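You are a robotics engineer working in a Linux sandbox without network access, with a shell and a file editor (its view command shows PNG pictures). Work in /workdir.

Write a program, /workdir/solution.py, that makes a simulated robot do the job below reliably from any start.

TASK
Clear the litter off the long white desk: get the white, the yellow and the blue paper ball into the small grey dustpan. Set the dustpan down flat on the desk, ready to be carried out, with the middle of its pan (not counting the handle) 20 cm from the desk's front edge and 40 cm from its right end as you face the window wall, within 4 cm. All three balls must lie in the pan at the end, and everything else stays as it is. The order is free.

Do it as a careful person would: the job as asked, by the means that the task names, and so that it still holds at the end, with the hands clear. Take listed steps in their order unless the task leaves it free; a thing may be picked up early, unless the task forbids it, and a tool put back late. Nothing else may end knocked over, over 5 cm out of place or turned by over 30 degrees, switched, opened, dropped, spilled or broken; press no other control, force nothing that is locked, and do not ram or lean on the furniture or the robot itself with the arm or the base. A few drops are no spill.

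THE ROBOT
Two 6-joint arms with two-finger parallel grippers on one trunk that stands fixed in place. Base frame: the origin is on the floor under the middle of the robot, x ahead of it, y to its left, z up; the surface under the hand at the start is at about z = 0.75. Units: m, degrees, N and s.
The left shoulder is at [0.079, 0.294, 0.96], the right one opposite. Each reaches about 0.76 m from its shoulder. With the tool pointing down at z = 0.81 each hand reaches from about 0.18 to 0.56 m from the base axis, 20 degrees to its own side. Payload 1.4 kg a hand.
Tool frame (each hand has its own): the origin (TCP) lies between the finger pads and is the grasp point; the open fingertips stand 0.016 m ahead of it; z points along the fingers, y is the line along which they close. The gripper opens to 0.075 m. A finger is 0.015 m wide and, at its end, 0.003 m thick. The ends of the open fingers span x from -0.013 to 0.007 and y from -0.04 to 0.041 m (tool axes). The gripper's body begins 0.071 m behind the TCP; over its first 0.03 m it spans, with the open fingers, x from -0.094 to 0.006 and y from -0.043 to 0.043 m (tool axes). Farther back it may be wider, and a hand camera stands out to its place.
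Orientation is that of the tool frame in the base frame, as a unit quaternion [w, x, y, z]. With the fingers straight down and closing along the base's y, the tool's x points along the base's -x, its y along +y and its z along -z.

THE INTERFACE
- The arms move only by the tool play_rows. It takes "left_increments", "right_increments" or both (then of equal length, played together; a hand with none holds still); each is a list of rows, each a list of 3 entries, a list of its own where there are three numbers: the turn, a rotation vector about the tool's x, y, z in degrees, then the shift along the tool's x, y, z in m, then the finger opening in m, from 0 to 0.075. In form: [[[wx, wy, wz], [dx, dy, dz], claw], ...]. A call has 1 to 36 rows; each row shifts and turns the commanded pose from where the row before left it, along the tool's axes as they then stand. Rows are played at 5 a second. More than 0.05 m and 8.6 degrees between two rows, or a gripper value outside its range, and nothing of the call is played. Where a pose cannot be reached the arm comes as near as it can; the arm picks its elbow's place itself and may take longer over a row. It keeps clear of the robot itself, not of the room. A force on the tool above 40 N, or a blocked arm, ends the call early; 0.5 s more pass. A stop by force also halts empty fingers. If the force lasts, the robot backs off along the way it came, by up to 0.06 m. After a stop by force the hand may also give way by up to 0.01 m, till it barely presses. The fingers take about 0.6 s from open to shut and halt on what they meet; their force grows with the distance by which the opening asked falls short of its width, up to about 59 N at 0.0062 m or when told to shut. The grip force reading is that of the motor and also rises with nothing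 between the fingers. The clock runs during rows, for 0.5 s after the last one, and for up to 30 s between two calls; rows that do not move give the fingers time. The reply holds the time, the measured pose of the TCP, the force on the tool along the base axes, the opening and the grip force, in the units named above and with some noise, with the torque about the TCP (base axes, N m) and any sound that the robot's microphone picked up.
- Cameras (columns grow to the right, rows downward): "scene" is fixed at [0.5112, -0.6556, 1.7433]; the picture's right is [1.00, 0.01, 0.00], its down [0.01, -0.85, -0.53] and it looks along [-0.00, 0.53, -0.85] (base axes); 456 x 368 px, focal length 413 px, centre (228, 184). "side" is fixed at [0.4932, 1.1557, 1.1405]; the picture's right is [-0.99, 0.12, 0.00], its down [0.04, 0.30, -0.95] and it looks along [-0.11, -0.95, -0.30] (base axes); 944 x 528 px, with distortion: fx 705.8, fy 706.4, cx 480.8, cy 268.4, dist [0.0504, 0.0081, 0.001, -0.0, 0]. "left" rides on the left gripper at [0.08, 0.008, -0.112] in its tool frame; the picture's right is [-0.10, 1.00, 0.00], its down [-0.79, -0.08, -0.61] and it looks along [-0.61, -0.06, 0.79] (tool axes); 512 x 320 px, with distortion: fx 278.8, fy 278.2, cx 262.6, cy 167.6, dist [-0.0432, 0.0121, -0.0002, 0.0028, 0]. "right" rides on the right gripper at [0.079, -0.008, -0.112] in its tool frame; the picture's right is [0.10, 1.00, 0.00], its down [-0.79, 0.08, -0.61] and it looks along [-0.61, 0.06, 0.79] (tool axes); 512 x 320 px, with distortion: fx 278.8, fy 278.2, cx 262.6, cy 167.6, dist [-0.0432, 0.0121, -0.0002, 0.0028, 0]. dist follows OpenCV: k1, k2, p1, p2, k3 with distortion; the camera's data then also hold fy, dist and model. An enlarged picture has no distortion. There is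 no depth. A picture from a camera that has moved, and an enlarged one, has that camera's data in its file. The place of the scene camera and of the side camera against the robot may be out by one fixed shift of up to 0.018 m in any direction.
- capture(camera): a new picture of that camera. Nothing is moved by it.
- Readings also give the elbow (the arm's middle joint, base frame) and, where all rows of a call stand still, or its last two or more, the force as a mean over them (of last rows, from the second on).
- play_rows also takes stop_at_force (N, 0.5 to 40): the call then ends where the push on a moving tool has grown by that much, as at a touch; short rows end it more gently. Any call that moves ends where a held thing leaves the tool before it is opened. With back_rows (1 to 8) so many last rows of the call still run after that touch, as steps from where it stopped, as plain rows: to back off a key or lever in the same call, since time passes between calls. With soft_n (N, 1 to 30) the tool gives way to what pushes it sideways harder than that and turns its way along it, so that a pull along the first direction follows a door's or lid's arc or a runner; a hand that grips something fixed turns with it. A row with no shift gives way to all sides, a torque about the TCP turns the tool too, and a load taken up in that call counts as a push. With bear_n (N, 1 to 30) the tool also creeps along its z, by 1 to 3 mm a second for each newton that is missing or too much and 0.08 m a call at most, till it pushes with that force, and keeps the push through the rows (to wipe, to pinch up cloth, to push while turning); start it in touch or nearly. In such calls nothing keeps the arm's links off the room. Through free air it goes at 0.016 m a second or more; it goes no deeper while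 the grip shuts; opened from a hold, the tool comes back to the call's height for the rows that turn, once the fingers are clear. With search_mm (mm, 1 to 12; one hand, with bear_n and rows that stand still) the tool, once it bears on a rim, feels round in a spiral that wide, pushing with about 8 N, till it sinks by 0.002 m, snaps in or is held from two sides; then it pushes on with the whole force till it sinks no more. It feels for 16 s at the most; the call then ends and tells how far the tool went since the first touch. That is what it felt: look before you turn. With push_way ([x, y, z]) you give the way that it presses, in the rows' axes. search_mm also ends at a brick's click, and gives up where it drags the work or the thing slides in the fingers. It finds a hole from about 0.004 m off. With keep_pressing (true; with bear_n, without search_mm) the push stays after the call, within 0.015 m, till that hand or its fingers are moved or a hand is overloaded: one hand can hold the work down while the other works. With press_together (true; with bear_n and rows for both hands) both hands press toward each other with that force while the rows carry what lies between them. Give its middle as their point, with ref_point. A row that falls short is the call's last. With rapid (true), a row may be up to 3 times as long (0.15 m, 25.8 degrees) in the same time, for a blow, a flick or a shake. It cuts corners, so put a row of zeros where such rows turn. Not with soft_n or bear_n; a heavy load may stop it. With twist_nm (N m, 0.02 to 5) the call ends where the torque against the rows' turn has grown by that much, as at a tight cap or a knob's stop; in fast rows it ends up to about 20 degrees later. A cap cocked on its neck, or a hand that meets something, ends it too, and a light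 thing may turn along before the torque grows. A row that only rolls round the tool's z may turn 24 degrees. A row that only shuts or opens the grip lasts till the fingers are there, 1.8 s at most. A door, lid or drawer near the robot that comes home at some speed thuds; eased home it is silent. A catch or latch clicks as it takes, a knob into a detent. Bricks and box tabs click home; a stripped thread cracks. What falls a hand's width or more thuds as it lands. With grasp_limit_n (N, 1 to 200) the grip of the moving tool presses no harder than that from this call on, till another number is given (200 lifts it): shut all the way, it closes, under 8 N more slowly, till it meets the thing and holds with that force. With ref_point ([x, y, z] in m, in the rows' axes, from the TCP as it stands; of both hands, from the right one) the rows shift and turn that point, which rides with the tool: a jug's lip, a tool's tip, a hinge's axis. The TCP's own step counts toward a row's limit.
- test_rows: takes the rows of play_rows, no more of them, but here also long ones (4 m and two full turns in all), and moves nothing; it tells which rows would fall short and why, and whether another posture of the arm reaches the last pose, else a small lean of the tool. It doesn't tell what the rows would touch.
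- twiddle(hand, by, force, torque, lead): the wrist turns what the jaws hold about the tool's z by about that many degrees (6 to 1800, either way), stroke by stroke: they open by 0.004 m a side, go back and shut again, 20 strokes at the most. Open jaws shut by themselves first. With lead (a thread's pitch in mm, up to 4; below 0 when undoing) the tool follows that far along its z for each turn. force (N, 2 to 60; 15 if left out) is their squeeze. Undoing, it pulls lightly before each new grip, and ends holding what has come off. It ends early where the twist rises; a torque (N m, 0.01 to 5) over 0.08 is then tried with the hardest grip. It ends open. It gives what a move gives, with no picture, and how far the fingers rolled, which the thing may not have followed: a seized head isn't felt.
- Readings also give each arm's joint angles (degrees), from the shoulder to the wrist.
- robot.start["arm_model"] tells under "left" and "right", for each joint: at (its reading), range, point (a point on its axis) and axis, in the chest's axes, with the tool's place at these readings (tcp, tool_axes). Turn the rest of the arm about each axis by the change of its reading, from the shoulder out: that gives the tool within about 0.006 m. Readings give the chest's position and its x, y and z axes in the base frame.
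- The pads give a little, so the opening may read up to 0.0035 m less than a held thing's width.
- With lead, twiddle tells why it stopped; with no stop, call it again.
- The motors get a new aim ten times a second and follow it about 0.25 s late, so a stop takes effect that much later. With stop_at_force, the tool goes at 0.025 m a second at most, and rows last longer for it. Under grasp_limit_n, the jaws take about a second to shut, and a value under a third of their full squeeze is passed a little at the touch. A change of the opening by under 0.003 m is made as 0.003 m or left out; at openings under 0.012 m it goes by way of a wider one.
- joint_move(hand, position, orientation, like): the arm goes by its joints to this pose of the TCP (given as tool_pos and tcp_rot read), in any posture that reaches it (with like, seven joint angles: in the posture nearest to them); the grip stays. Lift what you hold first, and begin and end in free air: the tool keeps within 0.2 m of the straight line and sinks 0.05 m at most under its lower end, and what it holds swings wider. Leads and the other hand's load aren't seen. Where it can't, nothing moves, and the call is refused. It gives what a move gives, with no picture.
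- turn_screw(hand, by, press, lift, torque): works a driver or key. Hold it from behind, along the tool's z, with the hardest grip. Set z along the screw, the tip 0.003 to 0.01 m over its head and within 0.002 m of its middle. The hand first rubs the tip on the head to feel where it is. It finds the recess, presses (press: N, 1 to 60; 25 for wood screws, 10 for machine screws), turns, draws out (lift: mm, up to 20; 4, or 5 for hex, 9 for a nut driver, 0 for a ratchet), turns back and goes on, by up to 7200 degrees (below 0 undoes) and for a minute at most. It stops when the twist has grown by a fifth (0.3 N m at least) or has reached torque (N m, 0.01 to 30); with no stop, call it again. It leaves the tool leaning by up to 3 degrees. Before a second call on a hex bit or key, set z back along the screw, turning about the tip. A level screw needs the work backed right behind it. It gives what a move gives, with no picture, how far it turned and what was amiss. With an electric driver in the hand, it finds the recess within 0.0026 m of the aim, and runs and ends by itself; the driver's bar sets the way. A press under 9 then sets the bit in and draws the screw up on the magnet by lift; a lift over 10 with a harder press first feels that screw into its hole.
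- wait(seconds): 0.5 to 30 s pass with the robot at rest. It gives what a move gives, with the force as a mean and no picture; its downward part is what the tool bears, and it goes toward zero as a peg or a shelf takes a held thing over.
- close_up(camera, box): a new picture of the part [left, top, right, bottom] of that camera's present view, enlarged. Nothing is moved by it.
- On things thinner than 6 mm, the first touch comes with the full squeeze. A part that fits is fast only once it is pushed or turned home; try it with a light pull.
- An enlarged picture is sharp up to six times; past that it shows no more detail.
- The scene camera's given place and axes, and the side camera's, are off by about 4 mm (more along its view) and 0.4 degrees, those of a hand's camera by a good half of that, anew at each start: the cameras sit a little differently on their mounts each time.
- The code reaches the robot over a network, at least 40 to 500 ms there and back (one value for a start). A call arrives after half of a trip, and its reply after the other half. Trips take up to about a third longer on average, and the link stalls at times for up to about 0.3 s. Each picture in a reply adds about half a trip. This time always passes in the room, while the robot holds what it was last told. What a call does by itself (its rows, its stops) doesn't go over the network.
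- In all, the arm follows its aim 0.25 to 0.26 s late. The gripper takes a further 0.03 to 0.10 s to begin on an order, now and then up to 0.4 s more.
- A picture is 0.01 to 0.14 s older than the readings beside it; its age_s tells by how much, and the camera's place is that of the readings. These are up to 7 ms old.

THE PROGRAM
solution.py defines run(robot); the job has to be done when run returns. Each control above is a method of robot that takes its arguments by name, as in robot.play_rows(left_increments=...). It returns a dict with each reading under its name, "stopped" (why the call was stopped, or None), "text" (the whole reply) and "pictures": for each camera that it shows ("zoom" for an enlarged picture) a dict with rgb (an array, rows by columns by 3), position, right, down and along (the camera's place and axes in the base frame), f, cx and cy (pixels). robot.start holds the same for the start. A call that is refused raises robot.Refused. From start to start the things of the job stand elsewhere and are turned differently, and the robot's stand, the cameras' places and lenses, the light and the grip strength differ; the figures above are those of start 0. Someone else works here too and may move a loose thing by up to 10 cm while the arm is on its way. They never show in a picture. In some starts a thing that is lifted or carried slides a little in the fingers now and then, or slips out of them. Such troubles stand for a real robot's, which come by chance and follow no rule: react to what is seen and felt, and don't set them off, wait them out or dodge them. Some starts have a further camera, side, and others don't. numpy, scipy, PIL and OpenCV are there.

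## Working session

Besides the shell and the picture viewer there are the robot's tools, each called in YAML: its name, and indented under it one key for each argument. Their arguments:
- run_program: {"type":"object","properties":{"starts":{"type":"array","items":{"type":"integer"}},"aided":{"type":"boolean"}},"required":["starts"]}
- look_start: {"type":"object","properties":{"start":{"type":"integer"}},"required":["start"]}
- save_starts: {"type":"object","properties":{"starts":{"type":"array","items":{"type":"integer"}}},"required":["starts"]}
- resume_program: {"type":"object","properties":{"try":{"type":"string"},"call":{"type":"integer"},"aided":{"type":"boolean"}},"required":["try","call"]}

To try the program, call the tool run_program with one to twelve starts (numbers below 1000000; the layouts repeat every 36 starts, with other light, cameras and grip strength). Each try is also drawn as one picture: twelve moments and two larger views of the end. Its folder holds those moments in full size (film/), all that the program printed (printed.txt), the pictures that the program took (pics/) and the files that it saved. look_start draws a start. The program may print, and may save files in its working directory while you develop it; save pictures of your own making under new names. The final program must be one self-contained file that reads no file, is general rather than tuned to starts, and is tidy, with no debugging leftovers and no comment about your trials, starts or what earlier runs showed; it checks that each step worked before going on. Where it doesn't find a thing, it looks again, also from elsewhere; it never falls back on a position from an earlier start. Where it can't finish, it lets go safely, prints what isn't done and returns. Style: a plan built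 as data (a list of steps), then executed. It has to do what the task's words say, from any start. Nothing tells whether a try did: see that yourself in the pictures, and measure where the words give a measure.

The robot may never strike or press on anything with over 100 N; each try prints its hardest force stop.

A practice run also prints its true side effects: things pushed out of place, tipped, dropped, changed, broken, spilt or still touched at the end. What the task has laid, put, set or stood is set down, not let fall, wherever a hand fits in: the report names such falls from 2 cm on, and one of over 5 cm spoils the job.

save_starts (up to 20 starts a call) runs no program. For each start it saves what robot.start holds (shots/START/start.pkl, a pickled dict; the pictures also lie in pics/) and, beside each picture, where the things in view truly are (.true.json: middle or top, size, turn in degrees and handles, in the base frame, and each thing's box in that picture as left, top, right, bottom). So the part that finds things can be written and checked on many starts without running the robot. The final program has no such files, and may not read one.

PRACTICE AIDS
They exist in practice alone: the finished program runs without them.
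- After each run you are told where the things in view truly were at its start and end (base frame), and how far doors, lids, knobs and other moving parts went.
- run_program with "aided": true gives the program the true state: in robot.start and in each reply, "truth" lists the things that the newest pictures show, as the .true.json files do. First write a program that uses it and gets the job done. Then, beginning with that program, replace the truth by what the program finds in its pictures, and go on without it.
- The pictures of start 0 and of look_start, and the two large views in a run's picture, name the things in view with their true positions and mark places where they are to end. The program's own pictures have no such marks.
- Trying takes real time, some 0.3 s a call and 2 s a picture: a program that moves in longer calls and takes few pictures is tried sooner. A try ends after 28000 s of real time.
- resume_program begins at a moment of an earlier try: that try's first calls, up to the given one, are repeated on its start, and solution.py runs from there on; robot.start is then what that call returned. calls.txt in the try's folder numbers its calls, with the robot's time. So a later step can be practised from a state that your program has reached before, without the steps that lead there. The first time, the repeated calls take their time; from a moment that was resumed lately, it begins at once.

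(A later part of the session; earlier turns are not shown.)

run_program:
  starts: [3624,3625,3626,3627,3628,3629,3630,3631,3632,3633,3634,3635]

```text
start 3624: the program ran to its end; ended at 181 s after 101 calls; force stops 0; side effects: none; picture: runs/030_start3624/film.png
truly, at the start (base frame, m): white paper ball middle [0.539, 0.125, 0.766], turned 160.0 degrees; dustpan top [0.58, -0.198, 0.755], turned 85.0 degrees; yellow paper ball middle [0.642, 0.043, 0.766], turned 114.0 degrees; blue paper ball middle [0.604, 0.132, 0.766], turned -63.0 degrees; small dustpan middle [0.577, -0.236, 0.782], turned 85.0 degrees; long desk top top [0.62, 0.03, 0.75], turned -90.0 degrees; yellow dust cloth middle [0.615, 0.415, 0.751], its own corners [[0.511, 0.504, 0.751], [0.524, 0.317, 0.751], [0.71, 0.335, 0.758], [0.699, 0.519, 0.751]], 96% lying open
truly, at the end (base frame, m): white paper ball middle [0.508, -0.145, 0.77], turned 141.0 degrees; dustpan top [0.447, -0.15, 0.755], turned 91.0 degrees; yellow paper ball middle [0.385, -0.115, 0.77], turned 94.0 degrees; blue paper ball middle [0.444, -0.153, 0.77], turned -94.0 degrees; small dustpan middle [0.448, -0.188, 0.782], turned 91.0 degrees; long desk top top [0.62, 0.03, 0.75], turned -90.0 degrees; yellow dust cloth middle [0.615, 0.415, 0.751], its own corners [[0.511, 0.504, 0.751], [0.524, 0.317, 0.751], [0.71, 0.335, 0.758], [0.699, 0.519, 0.751]], 96% lying open
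truly, parts that move: desk fan speed dial turns from 0 (shut) to 120 (open) degrees: 0 at the start, 0 to 0 on the way, 0 at the end; desk fan vanes turns from 0 (shut) to 180 (open) degrees: 0 at the start, 0 to 0 on the way, 0 at the end; desk lamp switch slides from 0 (shut) to 2 (open) mm: -0 at the start, -0 to -0 on the way, -0 at the end; spray cleaner trigger turns from 0 (shut) to 20 (open) degrees: -0 at the start, -0 to -0 on the way, -0 at the end; blue chest top drawer slides from 0 (shut) to 280 (open) mm: 0 at the start, 0 to 0 on the way, 0 at the end
Done.

start 3625: the program ran to its end; ended at 159 s after 101 calls; force stops 0; side effects: none; picture: runs/030_start3625/film.png
truly, at the start (base frame, m): white paper ball middle [0.497, 0.272, 0.766], turned -146.0 degrees; dustpan top [0.61, -0.142, 0.755], turned 90.0 degrees; yellow paper ball middle [0.519, 0.076, 0.766], turned -125.0 degrees; blue paper ball middle [0.525, 0.159, 0.766], turned -104.0 degrees; small dustpan middle [0.61, -0.18, 0.782], turned 90.0 degrees; long desk top top [0.57, 0.03, 0.75], turned -90.0 degrees; yellow dust cloth middle [0.565, 0.415, 0.751], its own corners [[0.461, 0.504, 0.751], [0.474, 0.317, 0.751], [0.66, 0.335, 0.758], [0.649, 0.519, 0.751]], 96% lying open; spray cleaner trigger middle [0.696, 0.377, 0.975], turned to -0.0 degrees (shut 0.0, open 20.0)
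truly, at the end (base frame, m): white paper ball middle [0.469, -0.126, 0.77], turned 146.0 degrees; dustpan top [0.402, -0.146, 0.755], turned 92.0 degrees; yellow paper ball middle [0.347, -0.118, 0.77], turned -156.0 degrees; blue paper ball middle [0.408, -0.148, 0.77], turned -140.0 degrees; small dustpan middle [0.403, -0.184, 0.782], turned 92.0 degrees; long desk top top [0.57, 0.03, 0.75], turned -90.0 degrees; yellow dust cloth middle [0.565, 0.415, 0.751], its own corners [[0.461, 0.504, 0.751], [0.474, 0.317, 0.751], [0.66, 0.335, 0.758], [0.649, 0.519, 0.751]], 96% lying open
truly, parts that move: spray cleaner trigger turns from 0 (shut) to 20 (open) degrees: -0 at the start, -0 to -0 on the way, -0 at the end; desk fan speed dial turns from 0 (shut) to 120 (open) degrees: 0 at the start, 0 to 0 on the way, 0 at the end; desk fan vanes turns from 0 (shut) to 180 (open) degrees: 0 at the start, 0 to 0 on the way, 0 at the end; desk lamp switch slides from 0 (shut) to 2 (open) mm: -0 at the start, -0 to -0 on the way, -0 at the end; blue chest top drawer slides from 0 (shut) to 280 (open) mm: 0 at the start, 0 to 0 on the way, 0 at the end
Done.

start 3626: the program ran to its end; ended at 229 s after 121 calls; force stops 0; side effects: none; picture: runs/030_start3626/film.png
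truly, at the start (base frame, m): white paper ball middle [0.513, 0.146, 0.766], turned 94.0 degrees; dustpan top [0.573, -0.182, 0.755], turned 7.0 degrees; yellow paper ball middle [0.636, 0.048, 0.766], turned -151.0 degrees; blue paper ball middle [0.665, 0.142, 0.766], turned -72.0 degrees; small dustpan middle [0.536, -0.186, 0.782], turned 7.0 degrees; long desk top top [0.62, 0.03, 0.75], turned -90.0 degrees; yellow dust cloth middle [0.615, 0.415, 0.751], its own corners [[0.511, 0.504, 0.751], [0.524, 0.317, 0.751], [0.71, 0.335, 0.758], [0.699, 0.519, 0.751]], 96% lying open
truly, at the end (base frame, m): white paper ball middle [0.513, -0.149, 0.77], turned 62.0 degrees; dustpan top [0.456, -0.152, 0.755], turned 90.0 degrees; yellow paper ball middle [0.394, -0.122, 0.77], turned -175.0 degrees; blue paper ball middle [0.457, -0.162, 0.769], turned -76.0 degrees; small dustpan middle [0.456, -0.19, 0.782], turned 90.0 degrees; long desk top top [0.62, 0.03, 0.75], turned -90.0 degrees
truly, parts that move: desk fan speed dial turns from 0 (shut) to 120 (open) degrees: 0 at the start, 0 to 0 on the way, 0 at the end; desk fan vanes turns from 0 (shut) to 180 (open) degrees: 0 at the start, 0 to 0 on the way, 0 at the end; spray cleaner trigger turns from 0 (shut) to 20 (open) degrees: -0 at the start, -0 to -0 on the way, -0 at the end; desk lamp switch slides from 0 (shut) to 2 (open) mm: -0 at the start, -0 to -0 on the way, -0 at the end
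Setback: the fingers missed the blue ball
Done.

start 3627: the program ran to its end; ended at 153 s after 99 calls; force stops 0; side effects: none; picture: runs/030_start3627/film.png
truly, at the start (base frame, m): white paper ball middle [0.452, 0.132, 0.766], turned 12.0 degrees; dustpan top [0.544, -0.189, 0.755], turned 96.0 degrees; yellow paper ball middle [0.525, 0.017, 0.766], turned 169.0 degrees; blue paper ball middle [0.519, 0.126, 0.766], turned 96.0 degrees; small dustpan middle [0.548, -0.227, 0.782], turned 96.0 degrees; long desk top top [0.57, -0.02, 0.75], turned -90.0 degrees; sponge middle [0.66, 0.21, 0.766]; yellow dust cloth middle [0.565, 0.365, 0.751], its own corners [[0.461, 0.454, 0.751], [0.474, 0.267, 0.751], [0.66, 0.285, 0.758], [0.649, 0.469, 0.751]], 96% lying open; spray cleaner trigger middle [0.696, 0.327, 0.975], turned to -0.0 degrees (shut 0.0, open 20.0)
truly, at the end (base frame, m): white paper ball middle [0.446, -0.18, 0.771], turned -10.0 degrees; dustpan top [0.398, -0.208, 0.755], turned 90.0 degrees; yellow paper ball middle [0.345, -0.195, 0.77], turned 139.0 degrees; blue paper ball middle [0.394, -0.205, 0.768], turned 42.0 degrees; small dustpan middle [0.398, -0.246, 0.782], turned 90.0 degrees; long desk top top [0.57, -0.02, 0.75], turned -90.0 degrees; yellow dust cloth middle [0.565, 0.365, 0.751], its own corners [[0.461, 0.454, 0.751], [0.474, 0.267, 0.751], [0.66, 0.285, 0.758], [0.649, 0.469, 0.751]], 96% lying open
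truly, parts that move: spray cleaner trigger turns from 0 (shut) to 20 (open) degrees: -0 at the start, -0 to -0 on the way, -0 at the end; desk fan speed dial turns from 0 (shut) to 120 (open) degrees: 0 at the start, 0 to 0 on the way, 0 at the end; desk fan vanes turns from 0 (shut) to 180 (open) degrees: 0 at the start, 0 to 0 on the way, 0 at the end; desk lamp switch slides from 0 (shut) to 2 (open) mm: -0 at the start, -0 to -0 on the way, -0 at the end
Done.

start 3628: the program ran to its end; ended at 247 s after 119 calls; force stops 0; side effects: none; picture: runs/030_start3628/film.png
truly, at the start (base frame, m): white paper ball middle [0.532, 0.23, 0.766], turned 133.0 degrees; dustpan top [0.487, -0.176, 0.755], turned -13.0 degrees; yellow paper ball middle [0.586, 0.089, 0.766], turned -79.0 degrees; blue paper ball middle [0.7, 0.119, 0.766], turned 113.0 degrees; small dustpan middle [0.451, -0.167, 0.782], turned -13.0 degrees; long desk top top [0.57, 0.03, 0.75], turned -90.0 degrees; yellow dust cloth middle [0.565, 0.415, 0.751], its own corners [[0.461, 0.504, 0.751], [0.474, 0.317, 0.751], [0.66, 0.335, 0.758], [0.649, 0.519, 0.751]], 96% lying open; spray cleaner trigger middle [0.696, 0.377, 0.975], turned to -0.0 degrees (shut 0.0, open 20.0)
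truly, at the end (base frame, m): white paper ball middle [0.464, -0.14, 0.77], turned 92.0 degrees; dustpan top [0.411, -0.153, 0.755], turned 89.0 degrees; yellow paper ball middle [0.413, -0.158, 0.77], turned -42.0 degrees; blue paper ball middle [0.345, -0.091, 0.77], turned 80.0 degrees; small dustpan middle [0.41, -0.19, 0.782], turned 89.0 degrees; long desk top top [0.57, 0.03, 0.75], turned -90.0 degrees; yellow dust cloth middle [0.565, 0.415, 0.751], its own corners [[0.461, 0.504, 0.751], [0.474, 0.317, 0.751], [0.66, 0.335, 0.758], [0.649, 0.519, 0.751]], 96% lying open
truly, parts that move: spray cleaner trigger turns from 0 (shut) to 20 (open) degrees: -0 at the start, -0 to -0 on the way, -0 at the end; desk fan speed dial turns from 0 (shut) to 120 (open) degrees: 0 at the start, 0 to 0 on the way, 0 at the end; desk fan vanes turns from 0 (shut) to 180 (open) degrees: 0 at the start, 0 to 0 on the way, 0 at the end; blue chest top drawer slides from 0 (shut) to 280 (open) mm: 0 at the start, 0 to 0 on the way, 0 at the end
Setback: the fingers missed the yellow ball
Done.

start 3629: the program ran to its end; ended at 155 s after 98 calls; force stops 0; side effects: none; picture: runs/030_start3629/film.png
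truly, at the start (base frame, m): white paper ball middle [0.499, 0.123, 0.766], turned -62.0 degrees; dustpan top [0.489, -0.146, 0.755], turned 81.0 degrees; yellow paper ball middle [0.686, 0.048, 0.766], turned 61.0 degrees; blue paper ball middle [0.577, 0.144, 0.766], turned 51.0 degrees; small dustpan middle [0.483, -0.183, 0.782], turned 81.0 degrees; long desk top top [0.57, 0.03, 0.75], turned -90.0 degrees; yellow dust cloth middle [0.565, 0.415, 0.751], its own corners [[0.461, 0.504, 0.751], [0.474, 0.317, 0.751], [0.66, 0.335, 0.758], [0.649, 0.519, 0.751]], 96% lying open; spray cleaner trigger middle [0.696, 0.377, 0.975], turned to -0.0 degrees (shut 0.0, open 20.0)
truly, at the end (base frame, m): white paper ball middle [0.461, -0.154, 0.77], turned -84.0 degrees; dustpan top [0.405, -0.153, 0.755], turned 90.0 degrees; yellow paper ball middle [0.337, -0.125, 0.77], turned 29.0 degrees; blue paper ball middle [0.406, -0.163, 0.769], turned 13.0 degrees; small dustpan middle [0.405, -0.191, 0.782], turned 90.0 degrees; long desk top top [0.57, 0.03, 0.75], turned -90.0 degrees; yellow dust cloth middle [0.565, 0.415, 0.751], its own corners [[0.461, 0.504, 0.751], [0.474, 0.317, 0.751], [0.66, 0.335, 0.758], [0.649, 0.519, 0.751]], 96% lying open
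truly, parts that move: spray cleaner trigger turns from 0 (shut) to 20 (open) degrees: -0 at the start, -0 to -0 on the way, -0 at the end; desk fan speed dial turns from 0 (shut) to 120 (open) degrees: 0 at the start, 0 to 0 on the way, 0 at the end; desk fan vanes turns from 0 (shut) to 180 (open) degrees: 0 at the start, 0 to 0 on the way, 0 at the end
Done.

start 3630: the program ran to its end; ended at 188 s after 116 calls; force stops 0; side effects: none; picture: runs/030_start3630/film.png
truly, at the start (base frame, m): white paper ball middle [0.532, 0.206, 0.766], turned -4.0 degrees; dustpan top [0.616, -0.077, 0.755], turned -7.0 degrees; yellow paper ball middle [0.705, 0.158, 0.766], turned -46.0 degrees; blue paper ball middle [0.619, 0.333, 0.766], turned 94.0 degrees; small dustpan middle [0.579, -0.073, 0.782], turned -7.0 degrees; long desk top top [0.62, 0.08, 0.75], turned -90.0 degrees; sponge middle [0.71, 0.31, 0.766]; yellow dust cloth middle [0.615, 0.465, 0.751], its own corners [[0.511, 0.554, 0.751], [0.524, 0.367, 0.751], [0.71, 0.385, 0.758], [0.699, 0.569, 0.751]], 96% lying open
truly, at the end (base frame, m): white paper ball middle [0.494, -0.118, 0.769], turned -31.0 degrees; dustpan top [0.443, -0.109, 0.755], turned 91.0 degrees; yellow paper ball middle [0.363, -0.081, 0.77], turned -89.0 degrees; blue paper ball middle [0.433, -0.128, 0.769], turned 39.0 degrees; small dustpan middle [0.444, -0.147, 0.782], turned 91.0 degrees; long desk top top [0.62, 0.08, 0.75], turned -90.0 degrees; yellow dust cloth middle [0.615, 0.465, 0.751], its own corners [[0.511, 0.554, 0.751], [0.524, 0.367, 0.751], [0.71, 0.385, 0.758], [0.699, 0.569, 0.751]], 96% lying open
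truly, parts that move: desk lamp switch slides from 0 (shut) to 2 (open) mm: -0 at the start, -0 to -0 on the way, -0 at the end; desk fan speed dial turns from 0 (shut) to 120 (open) degrees: 0 at the start, 0 to 0 on the way, 0 at the end; desk fan vanes turns from 0 (shut) to 180 (open) degrees: 0 at the start, 0 to 0 on the way, 0 at the end; spray cleaner trigger turns from 0 (shut) to 20 (open) degrees: -0 at the start, -0 to -0 on the way, -0 at the end; blue chest top drawer slides from 0 (shut) to 280 (open) mm: 0 at the start, 0 to 0 on the way, 0 at the end
Done.

start 3631: the program ran to its end; ended at 154 s after 97 calls; force stops 0; side effects: none; picture: runs/030_start3631/film.png
truly, at the start (base frame, m): white paper ball middle [0.409, 0.267, 0.766], turned 114.0 degrees; dustpan top [0.61, -0.092, 0.755], turned 90.0 degrees; yellow paper ball middle [0.49, 0.126, 0.766], turned -10.0 degrees; blue paper ball middle [0.541, 0.329, 0.766], turned 8.0 degrees; small dustpan middle [0.61, -0.13, 0.782], turned 90.0 degrees; long desk top top [0.57, 0.08, 0.75], turned -90.0 degrees; sponge middle [0.66, 0.31, 0.766]; yellow dust cloth middle [0.565, 0.465, 0.751], its own corners [[0.461, 0.554, 0.751], [0.474, 0.367, 0.751], [0.66, 0.385, 0.758], [0.649, 0.569, 0.751]], 96% lying open; spray cleaner trigger middle [0.696, 0.427, 0.975], turned to -0.0 degrees (shut 0.0, open 20.0)
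truly, at the end (base frame, m): white paper ball middle [0.451, -0.102, 0.77], turned 76.0 degrees; dustpan top [0.404, -0.106, 0.755], turned 89.0 degrees; yellow paper ball middle [0.397, -0.119, 0.77], turned -38.0 degrees; blue paper ball middle [0.34, -0.092, 0.77], turned -43.0 degrees; small dustpan middle [0.404, -0.144, 0.782], turned 89.0 degrees; long desk top top [0.57, 0.08, 0.75], turned -90.0 degrees; yellow dust cloth middle [0.565, 0.465, 0.751], its own corners [[0.461, 0.554, 0.751], [0.474, 0.367, 0.751], [0.66, 0.385, 0.758], [0.649, 0.569, 0.751]], 96% lying open
truly, parts that move: spray cleaner trigger turns from 0 (shut) to 20 (open) degrees: -0 at the start, -0 to -0 on the way, -0 at the end; desk fan speed dial turns from 0 (shut) to 120 (open) degrees: 0 at the start, 0 to 0 on the way, 0 at the end; desk fan vanes turns from 0 (shut) to 180 (open) degrees: 0 at the start, 0 to 0 on the way, 0 at the end; desk lamp switch slides from 0 (shut) to 2 (open) mm: -0 at the start, -0 to -0 on the way, -0 at the end
Done.

start 3632: the program ran to its end; ended at 195 s after 102 calls; force stops 0; side effects: none; picture: runs/030_start3632/film.png
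truly, at the start (base frame, m): white paper ball middle [0.587, 0.207, 0.766], turned 41.0 degrees; dustpan top [0.66, -0.142, 0.755], turned 90.0 degrees; yellow paper ball middle [0.656, 0.034, 0.766], turned 12.0 degrees; blue paper ball middle [0.721, 0.141, 0.766], turned -40.0 degrees; small dustpan middle [0.66, -0.18, 0.782], turned 90.0 degrees; long desk top top [0.62, 0.03, 0.75], turned -90.0 degrees; yellow dust cloth middle [0.615, 0.415, 0.751], its own corners [[0.511, 0.504, 0.751], [0.524, 0.317, 0.751], [0.71, 0.335, 0.758], [0.699, 0.519, 0.751]], 96% lying open
truly, at the end (base frame, m): white paper ball middle [0.502, -0.171, 0.769], turned -55.0 degrees; dustpan top [0.456, -0.156, 0.755], turned 89.0 degrees; yellow paper ball middle [0.445, -0.168, 0.77], turned -35.0 degrees; blue paper ball middle [0.393, -0.145, 0.768], turned -69.0 degrees; small dustpan middle [0.455, -0.194, 0.782], turned 89.0 degrees; long desk top top [0.62, 0.03, 0.75], turned -90.0 degrees
truly, parts that move: desk fan speed dial turns from 0 (shut) to 120 (open) degrees: 0 at the start, 0 to 0 on the way, 0 at the end; desk fan vanes turns from 0 (shut) to 180 (open) degrees: 0 at the start, 0 to 0 on the way, 0 at the end; spray cleaner trigger turns from 0 (shut) to 20 (open) degrees: -0 at the start, -0 to -0 on the way, -0 at the end
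Done.

start 3633: the program ran to its end; ended at 161 s after 100 calls; force stops 0; side effects: none; picture: runs/030_start3633/film.png
truly, at the start (base frame, m): white paper ball middle [0.506, 0.154, 0.766], turned 99.0 degrees; dustpan top [0.61, -0.092, 0.755], turned 90.0 degrees; yellow paper ball middle [0.593, 0.077, 0.766], turned 80.0 degrees; blue paper ball middle [0.691, 0.207, 0.766], turned -41.0 degrees; small dustpan middle [0.61, -0.13, 0.782], turned 90.0 degrees; long desk top top [0.57, 0.08, 0.75], turned -90.0 degrees; sponge middle [0.66, 0.31, 0.766]; yellow dust cloth middle [0.565, 0.465, 0.751], its own corners [[0.461, 0.554, 0.751], [0.474, 0.367, 0.751], [0.66, 0.385, 0.758], [0.649, 0.569, 0.751]], 96% lying open; spray cleaner trigger middle [0.696, 0.427, 0.975], turned to -0.0 degrees (shut 0.0, open 20.0)
truly, at the end (base frame, m): white paper ball middle [0.441, -0.095, 0.77], turned 73.0 degrees; dustpan top [0.392, -0.112, 0.755], turned 90.0 degrees; yellow paper ball middle [0.383, -0.11, 0.77], turned 45.0 degrees; blue paper ball middle [0.331, -0.093, 0.768], turned -99.0 degrees; small dustpan middle [0.392, -0.15, 0.782], turned 90.0 degrees; long desk top top [0.57, 0.08, 0.75], turned -90.0 degrees; yellow dust cloth middle [0.565, 0.465, 0.751], its own corners [[0.461, 0.554, 0.751], [0.474, 0.367, 0.751], [0.66, 0.385, 0.758], [0.649, 0.569, 0.751]], 96% lying open
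truly, parts that move: spray cleaner trigger turns from 0 (shut) to 20 (open) degrees: -0 at the start, -0 to -0 on the way, -0 at the end; desk fan speed dial turns from 0 (shut) to 120 (open) degrees: 0 at the start, 0 to 0 on the way, 0 at the end; desk fan vanes turns from 0 (shut) to 180 (open) degrees: 0 at the start, 0 to 0 on the way, 0 at the end; desk lamp switch slides from 0 (shut) to 2 (open) mm: -0 at the start, -0 to -0 on the way, -0 at the end
Done.

start 3634: the program ran to its end; ended at 163 s after 102 calls; force stops 0; side effects: none; picture: runs/030_start3634/film.png
truly, at the start (base frame, m): white paper ball middle [0.529, 0.158, 0.766], turned 57.0 degrees; dustpan top [0.565, -0.087, 0.755], turned 1.0 degrees; yellow paper ball middle [0.664, 0.09, 0.766], turned -80.0 degrees; blue paper ball middle [0.659, 0.167, 0.766], turned 101.0 degrees; small dustpan middle [0.527, -0.087, 0.782], turned 1.0 degrees; long desk top top [0.57, 0.03, 0.75], turned -90.0 degrees; yellow dust cloth middle [0.565, 0.415, 0.751], its own corners [[0.461, 0.504, 0.751], [0.474, 0.317, 0.751], [0.66, 0.335, 0.758], [0.649, 0.519, 0.751]], 96% lying open; spray cleaner trigger middle [0.696, 0.377, 0.975], turned to -0.0 degrees (shut 0.0, open 20.0)
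truly, at the end (base frame, m): white paper ball middle [0.45, -0.163, 0.77], turned 25.0 degrees; dustpan top [0.399, -0.161, 0.755], turned 89.0 degrees; yellow paper ball middle [0.33, -0.129, 0.77], turned -118.0 degrees; blue paper ball middle [0.39, -0.173, 0.769], turned 56.0 degrees; small dustpan middle [0.398, -0.199, 0.782], turned 89.0 degrees; long desk top top [0.57, 0.03, 0.75], turned -90.0 degrees; yellow dust cloth middle [0.565, 0.415, 0.751], its own corners [[0.461, 0.504, 0.751], [0.474, 0.317, 0.751], [0.66, 0.335, 0.758], [0.649, 0.519, 0.751]], 96% lying open
truly, parts that move: spray cleaner trigger turns from 0 (shut) to 20 (open) degrees: -0 at the start, -0 to -0 on the way, -0 at the end; desk lamp switch slides from 0 (shut) to 2 (open) mm: -0 at the start, -0 to -0 on the way, -0 at the end; desk fan speed dial turns from 0 (shut) to 120 (open) degrees: 0 at the start, 0 to 0 on the way, 0 at the end; desk fan vanes turns from 0 (shut) to 180 (open) degrees: 0 at the start, 0 to 0 on the way, 0 at the end; blue chest top drawer slides from 0 (shut) to 280 (open) mm: 0 at the start, 0 to 0 on the way, 0 at the end
Done.

start 3635: the program ran to its end; ended at 199 s after 118 calls; force stops 0; side effects: none; picture: runs/030_start3635/film.png
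truly, at the start (base frame, m): white paper ball middle [0.522, 0.028, 0.766], turned 0.0 degrees; dustpan top [0.52, -0.201, 0.755], turned -5.0 degrees; yellow paper ball middle [0.627, 0.006, 0.766], turned -171.0 degrees; blue paper ball middle [0.577, 0.193, 0.766], turned 87.0 degrees; small dustpan middle [0.482, -0.198, 0.782], turned -5.0 degrees; long desk top top [0.57, -0.02, 0.75], turned -90.0 degrees; sponge middle [0.66, 0.21, 0.766]; yellow dust cloth middle [0.565, 0.365, 0.751], its own corners [[0.461, 0.454, 0.751], [0.474, 0.267, 0.751], [0.66, 0.285, 0.758], [0.649, 0.469, 0.751]], 96% lying open; spray cleaner trigger middle [0.696, 0.327, 0.975], turned to -0.0 degrees (shut 0.0, open 20.0)
truly, at the end (base frame, m): white paper ball middle [0.394, -0.231, 0.769], turned -53.0 degrees; dustpan top [0.398, -0.205, 0.755], turned 91.0 degrees; yellow paper ball middle [0.334, -0.171, 0.77], turned 138.0 degrees; blue paper ball middle [0.461, -0.199, 0.77], turned 57.0 degrees; small dustpan middle [0.399, -0.243, 0.782], turned 91.0 degrees; long desk top top [0.57, -0.02, 0.75], turned -90.0 degrees; yellow dust cloth middle [0.565, 0.365, 0.751], its own corners [[0.461, 0.454, 0.751], [0.474, 0.267, 0.751], [0.66, 0.285, 0.758], [0.649, 0.469, 0.751]], 96% lying open
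truly, parts that move: spray cleaner trigger turns from 0 (shut) to 20 (open) degrees: -0 at the start, -0 to -0 on the way, -0 at the end; desk fan speed dial turns from 0 (shut) to 120 (open) degrees: 0 at the start, 0 to 0 on the way, 0 at the end; desk fan vanes turns from 0 (shut) to 180 (open) degrees: 0 at the start, 0 to 0 on the way, 0 at the end
Done.
```

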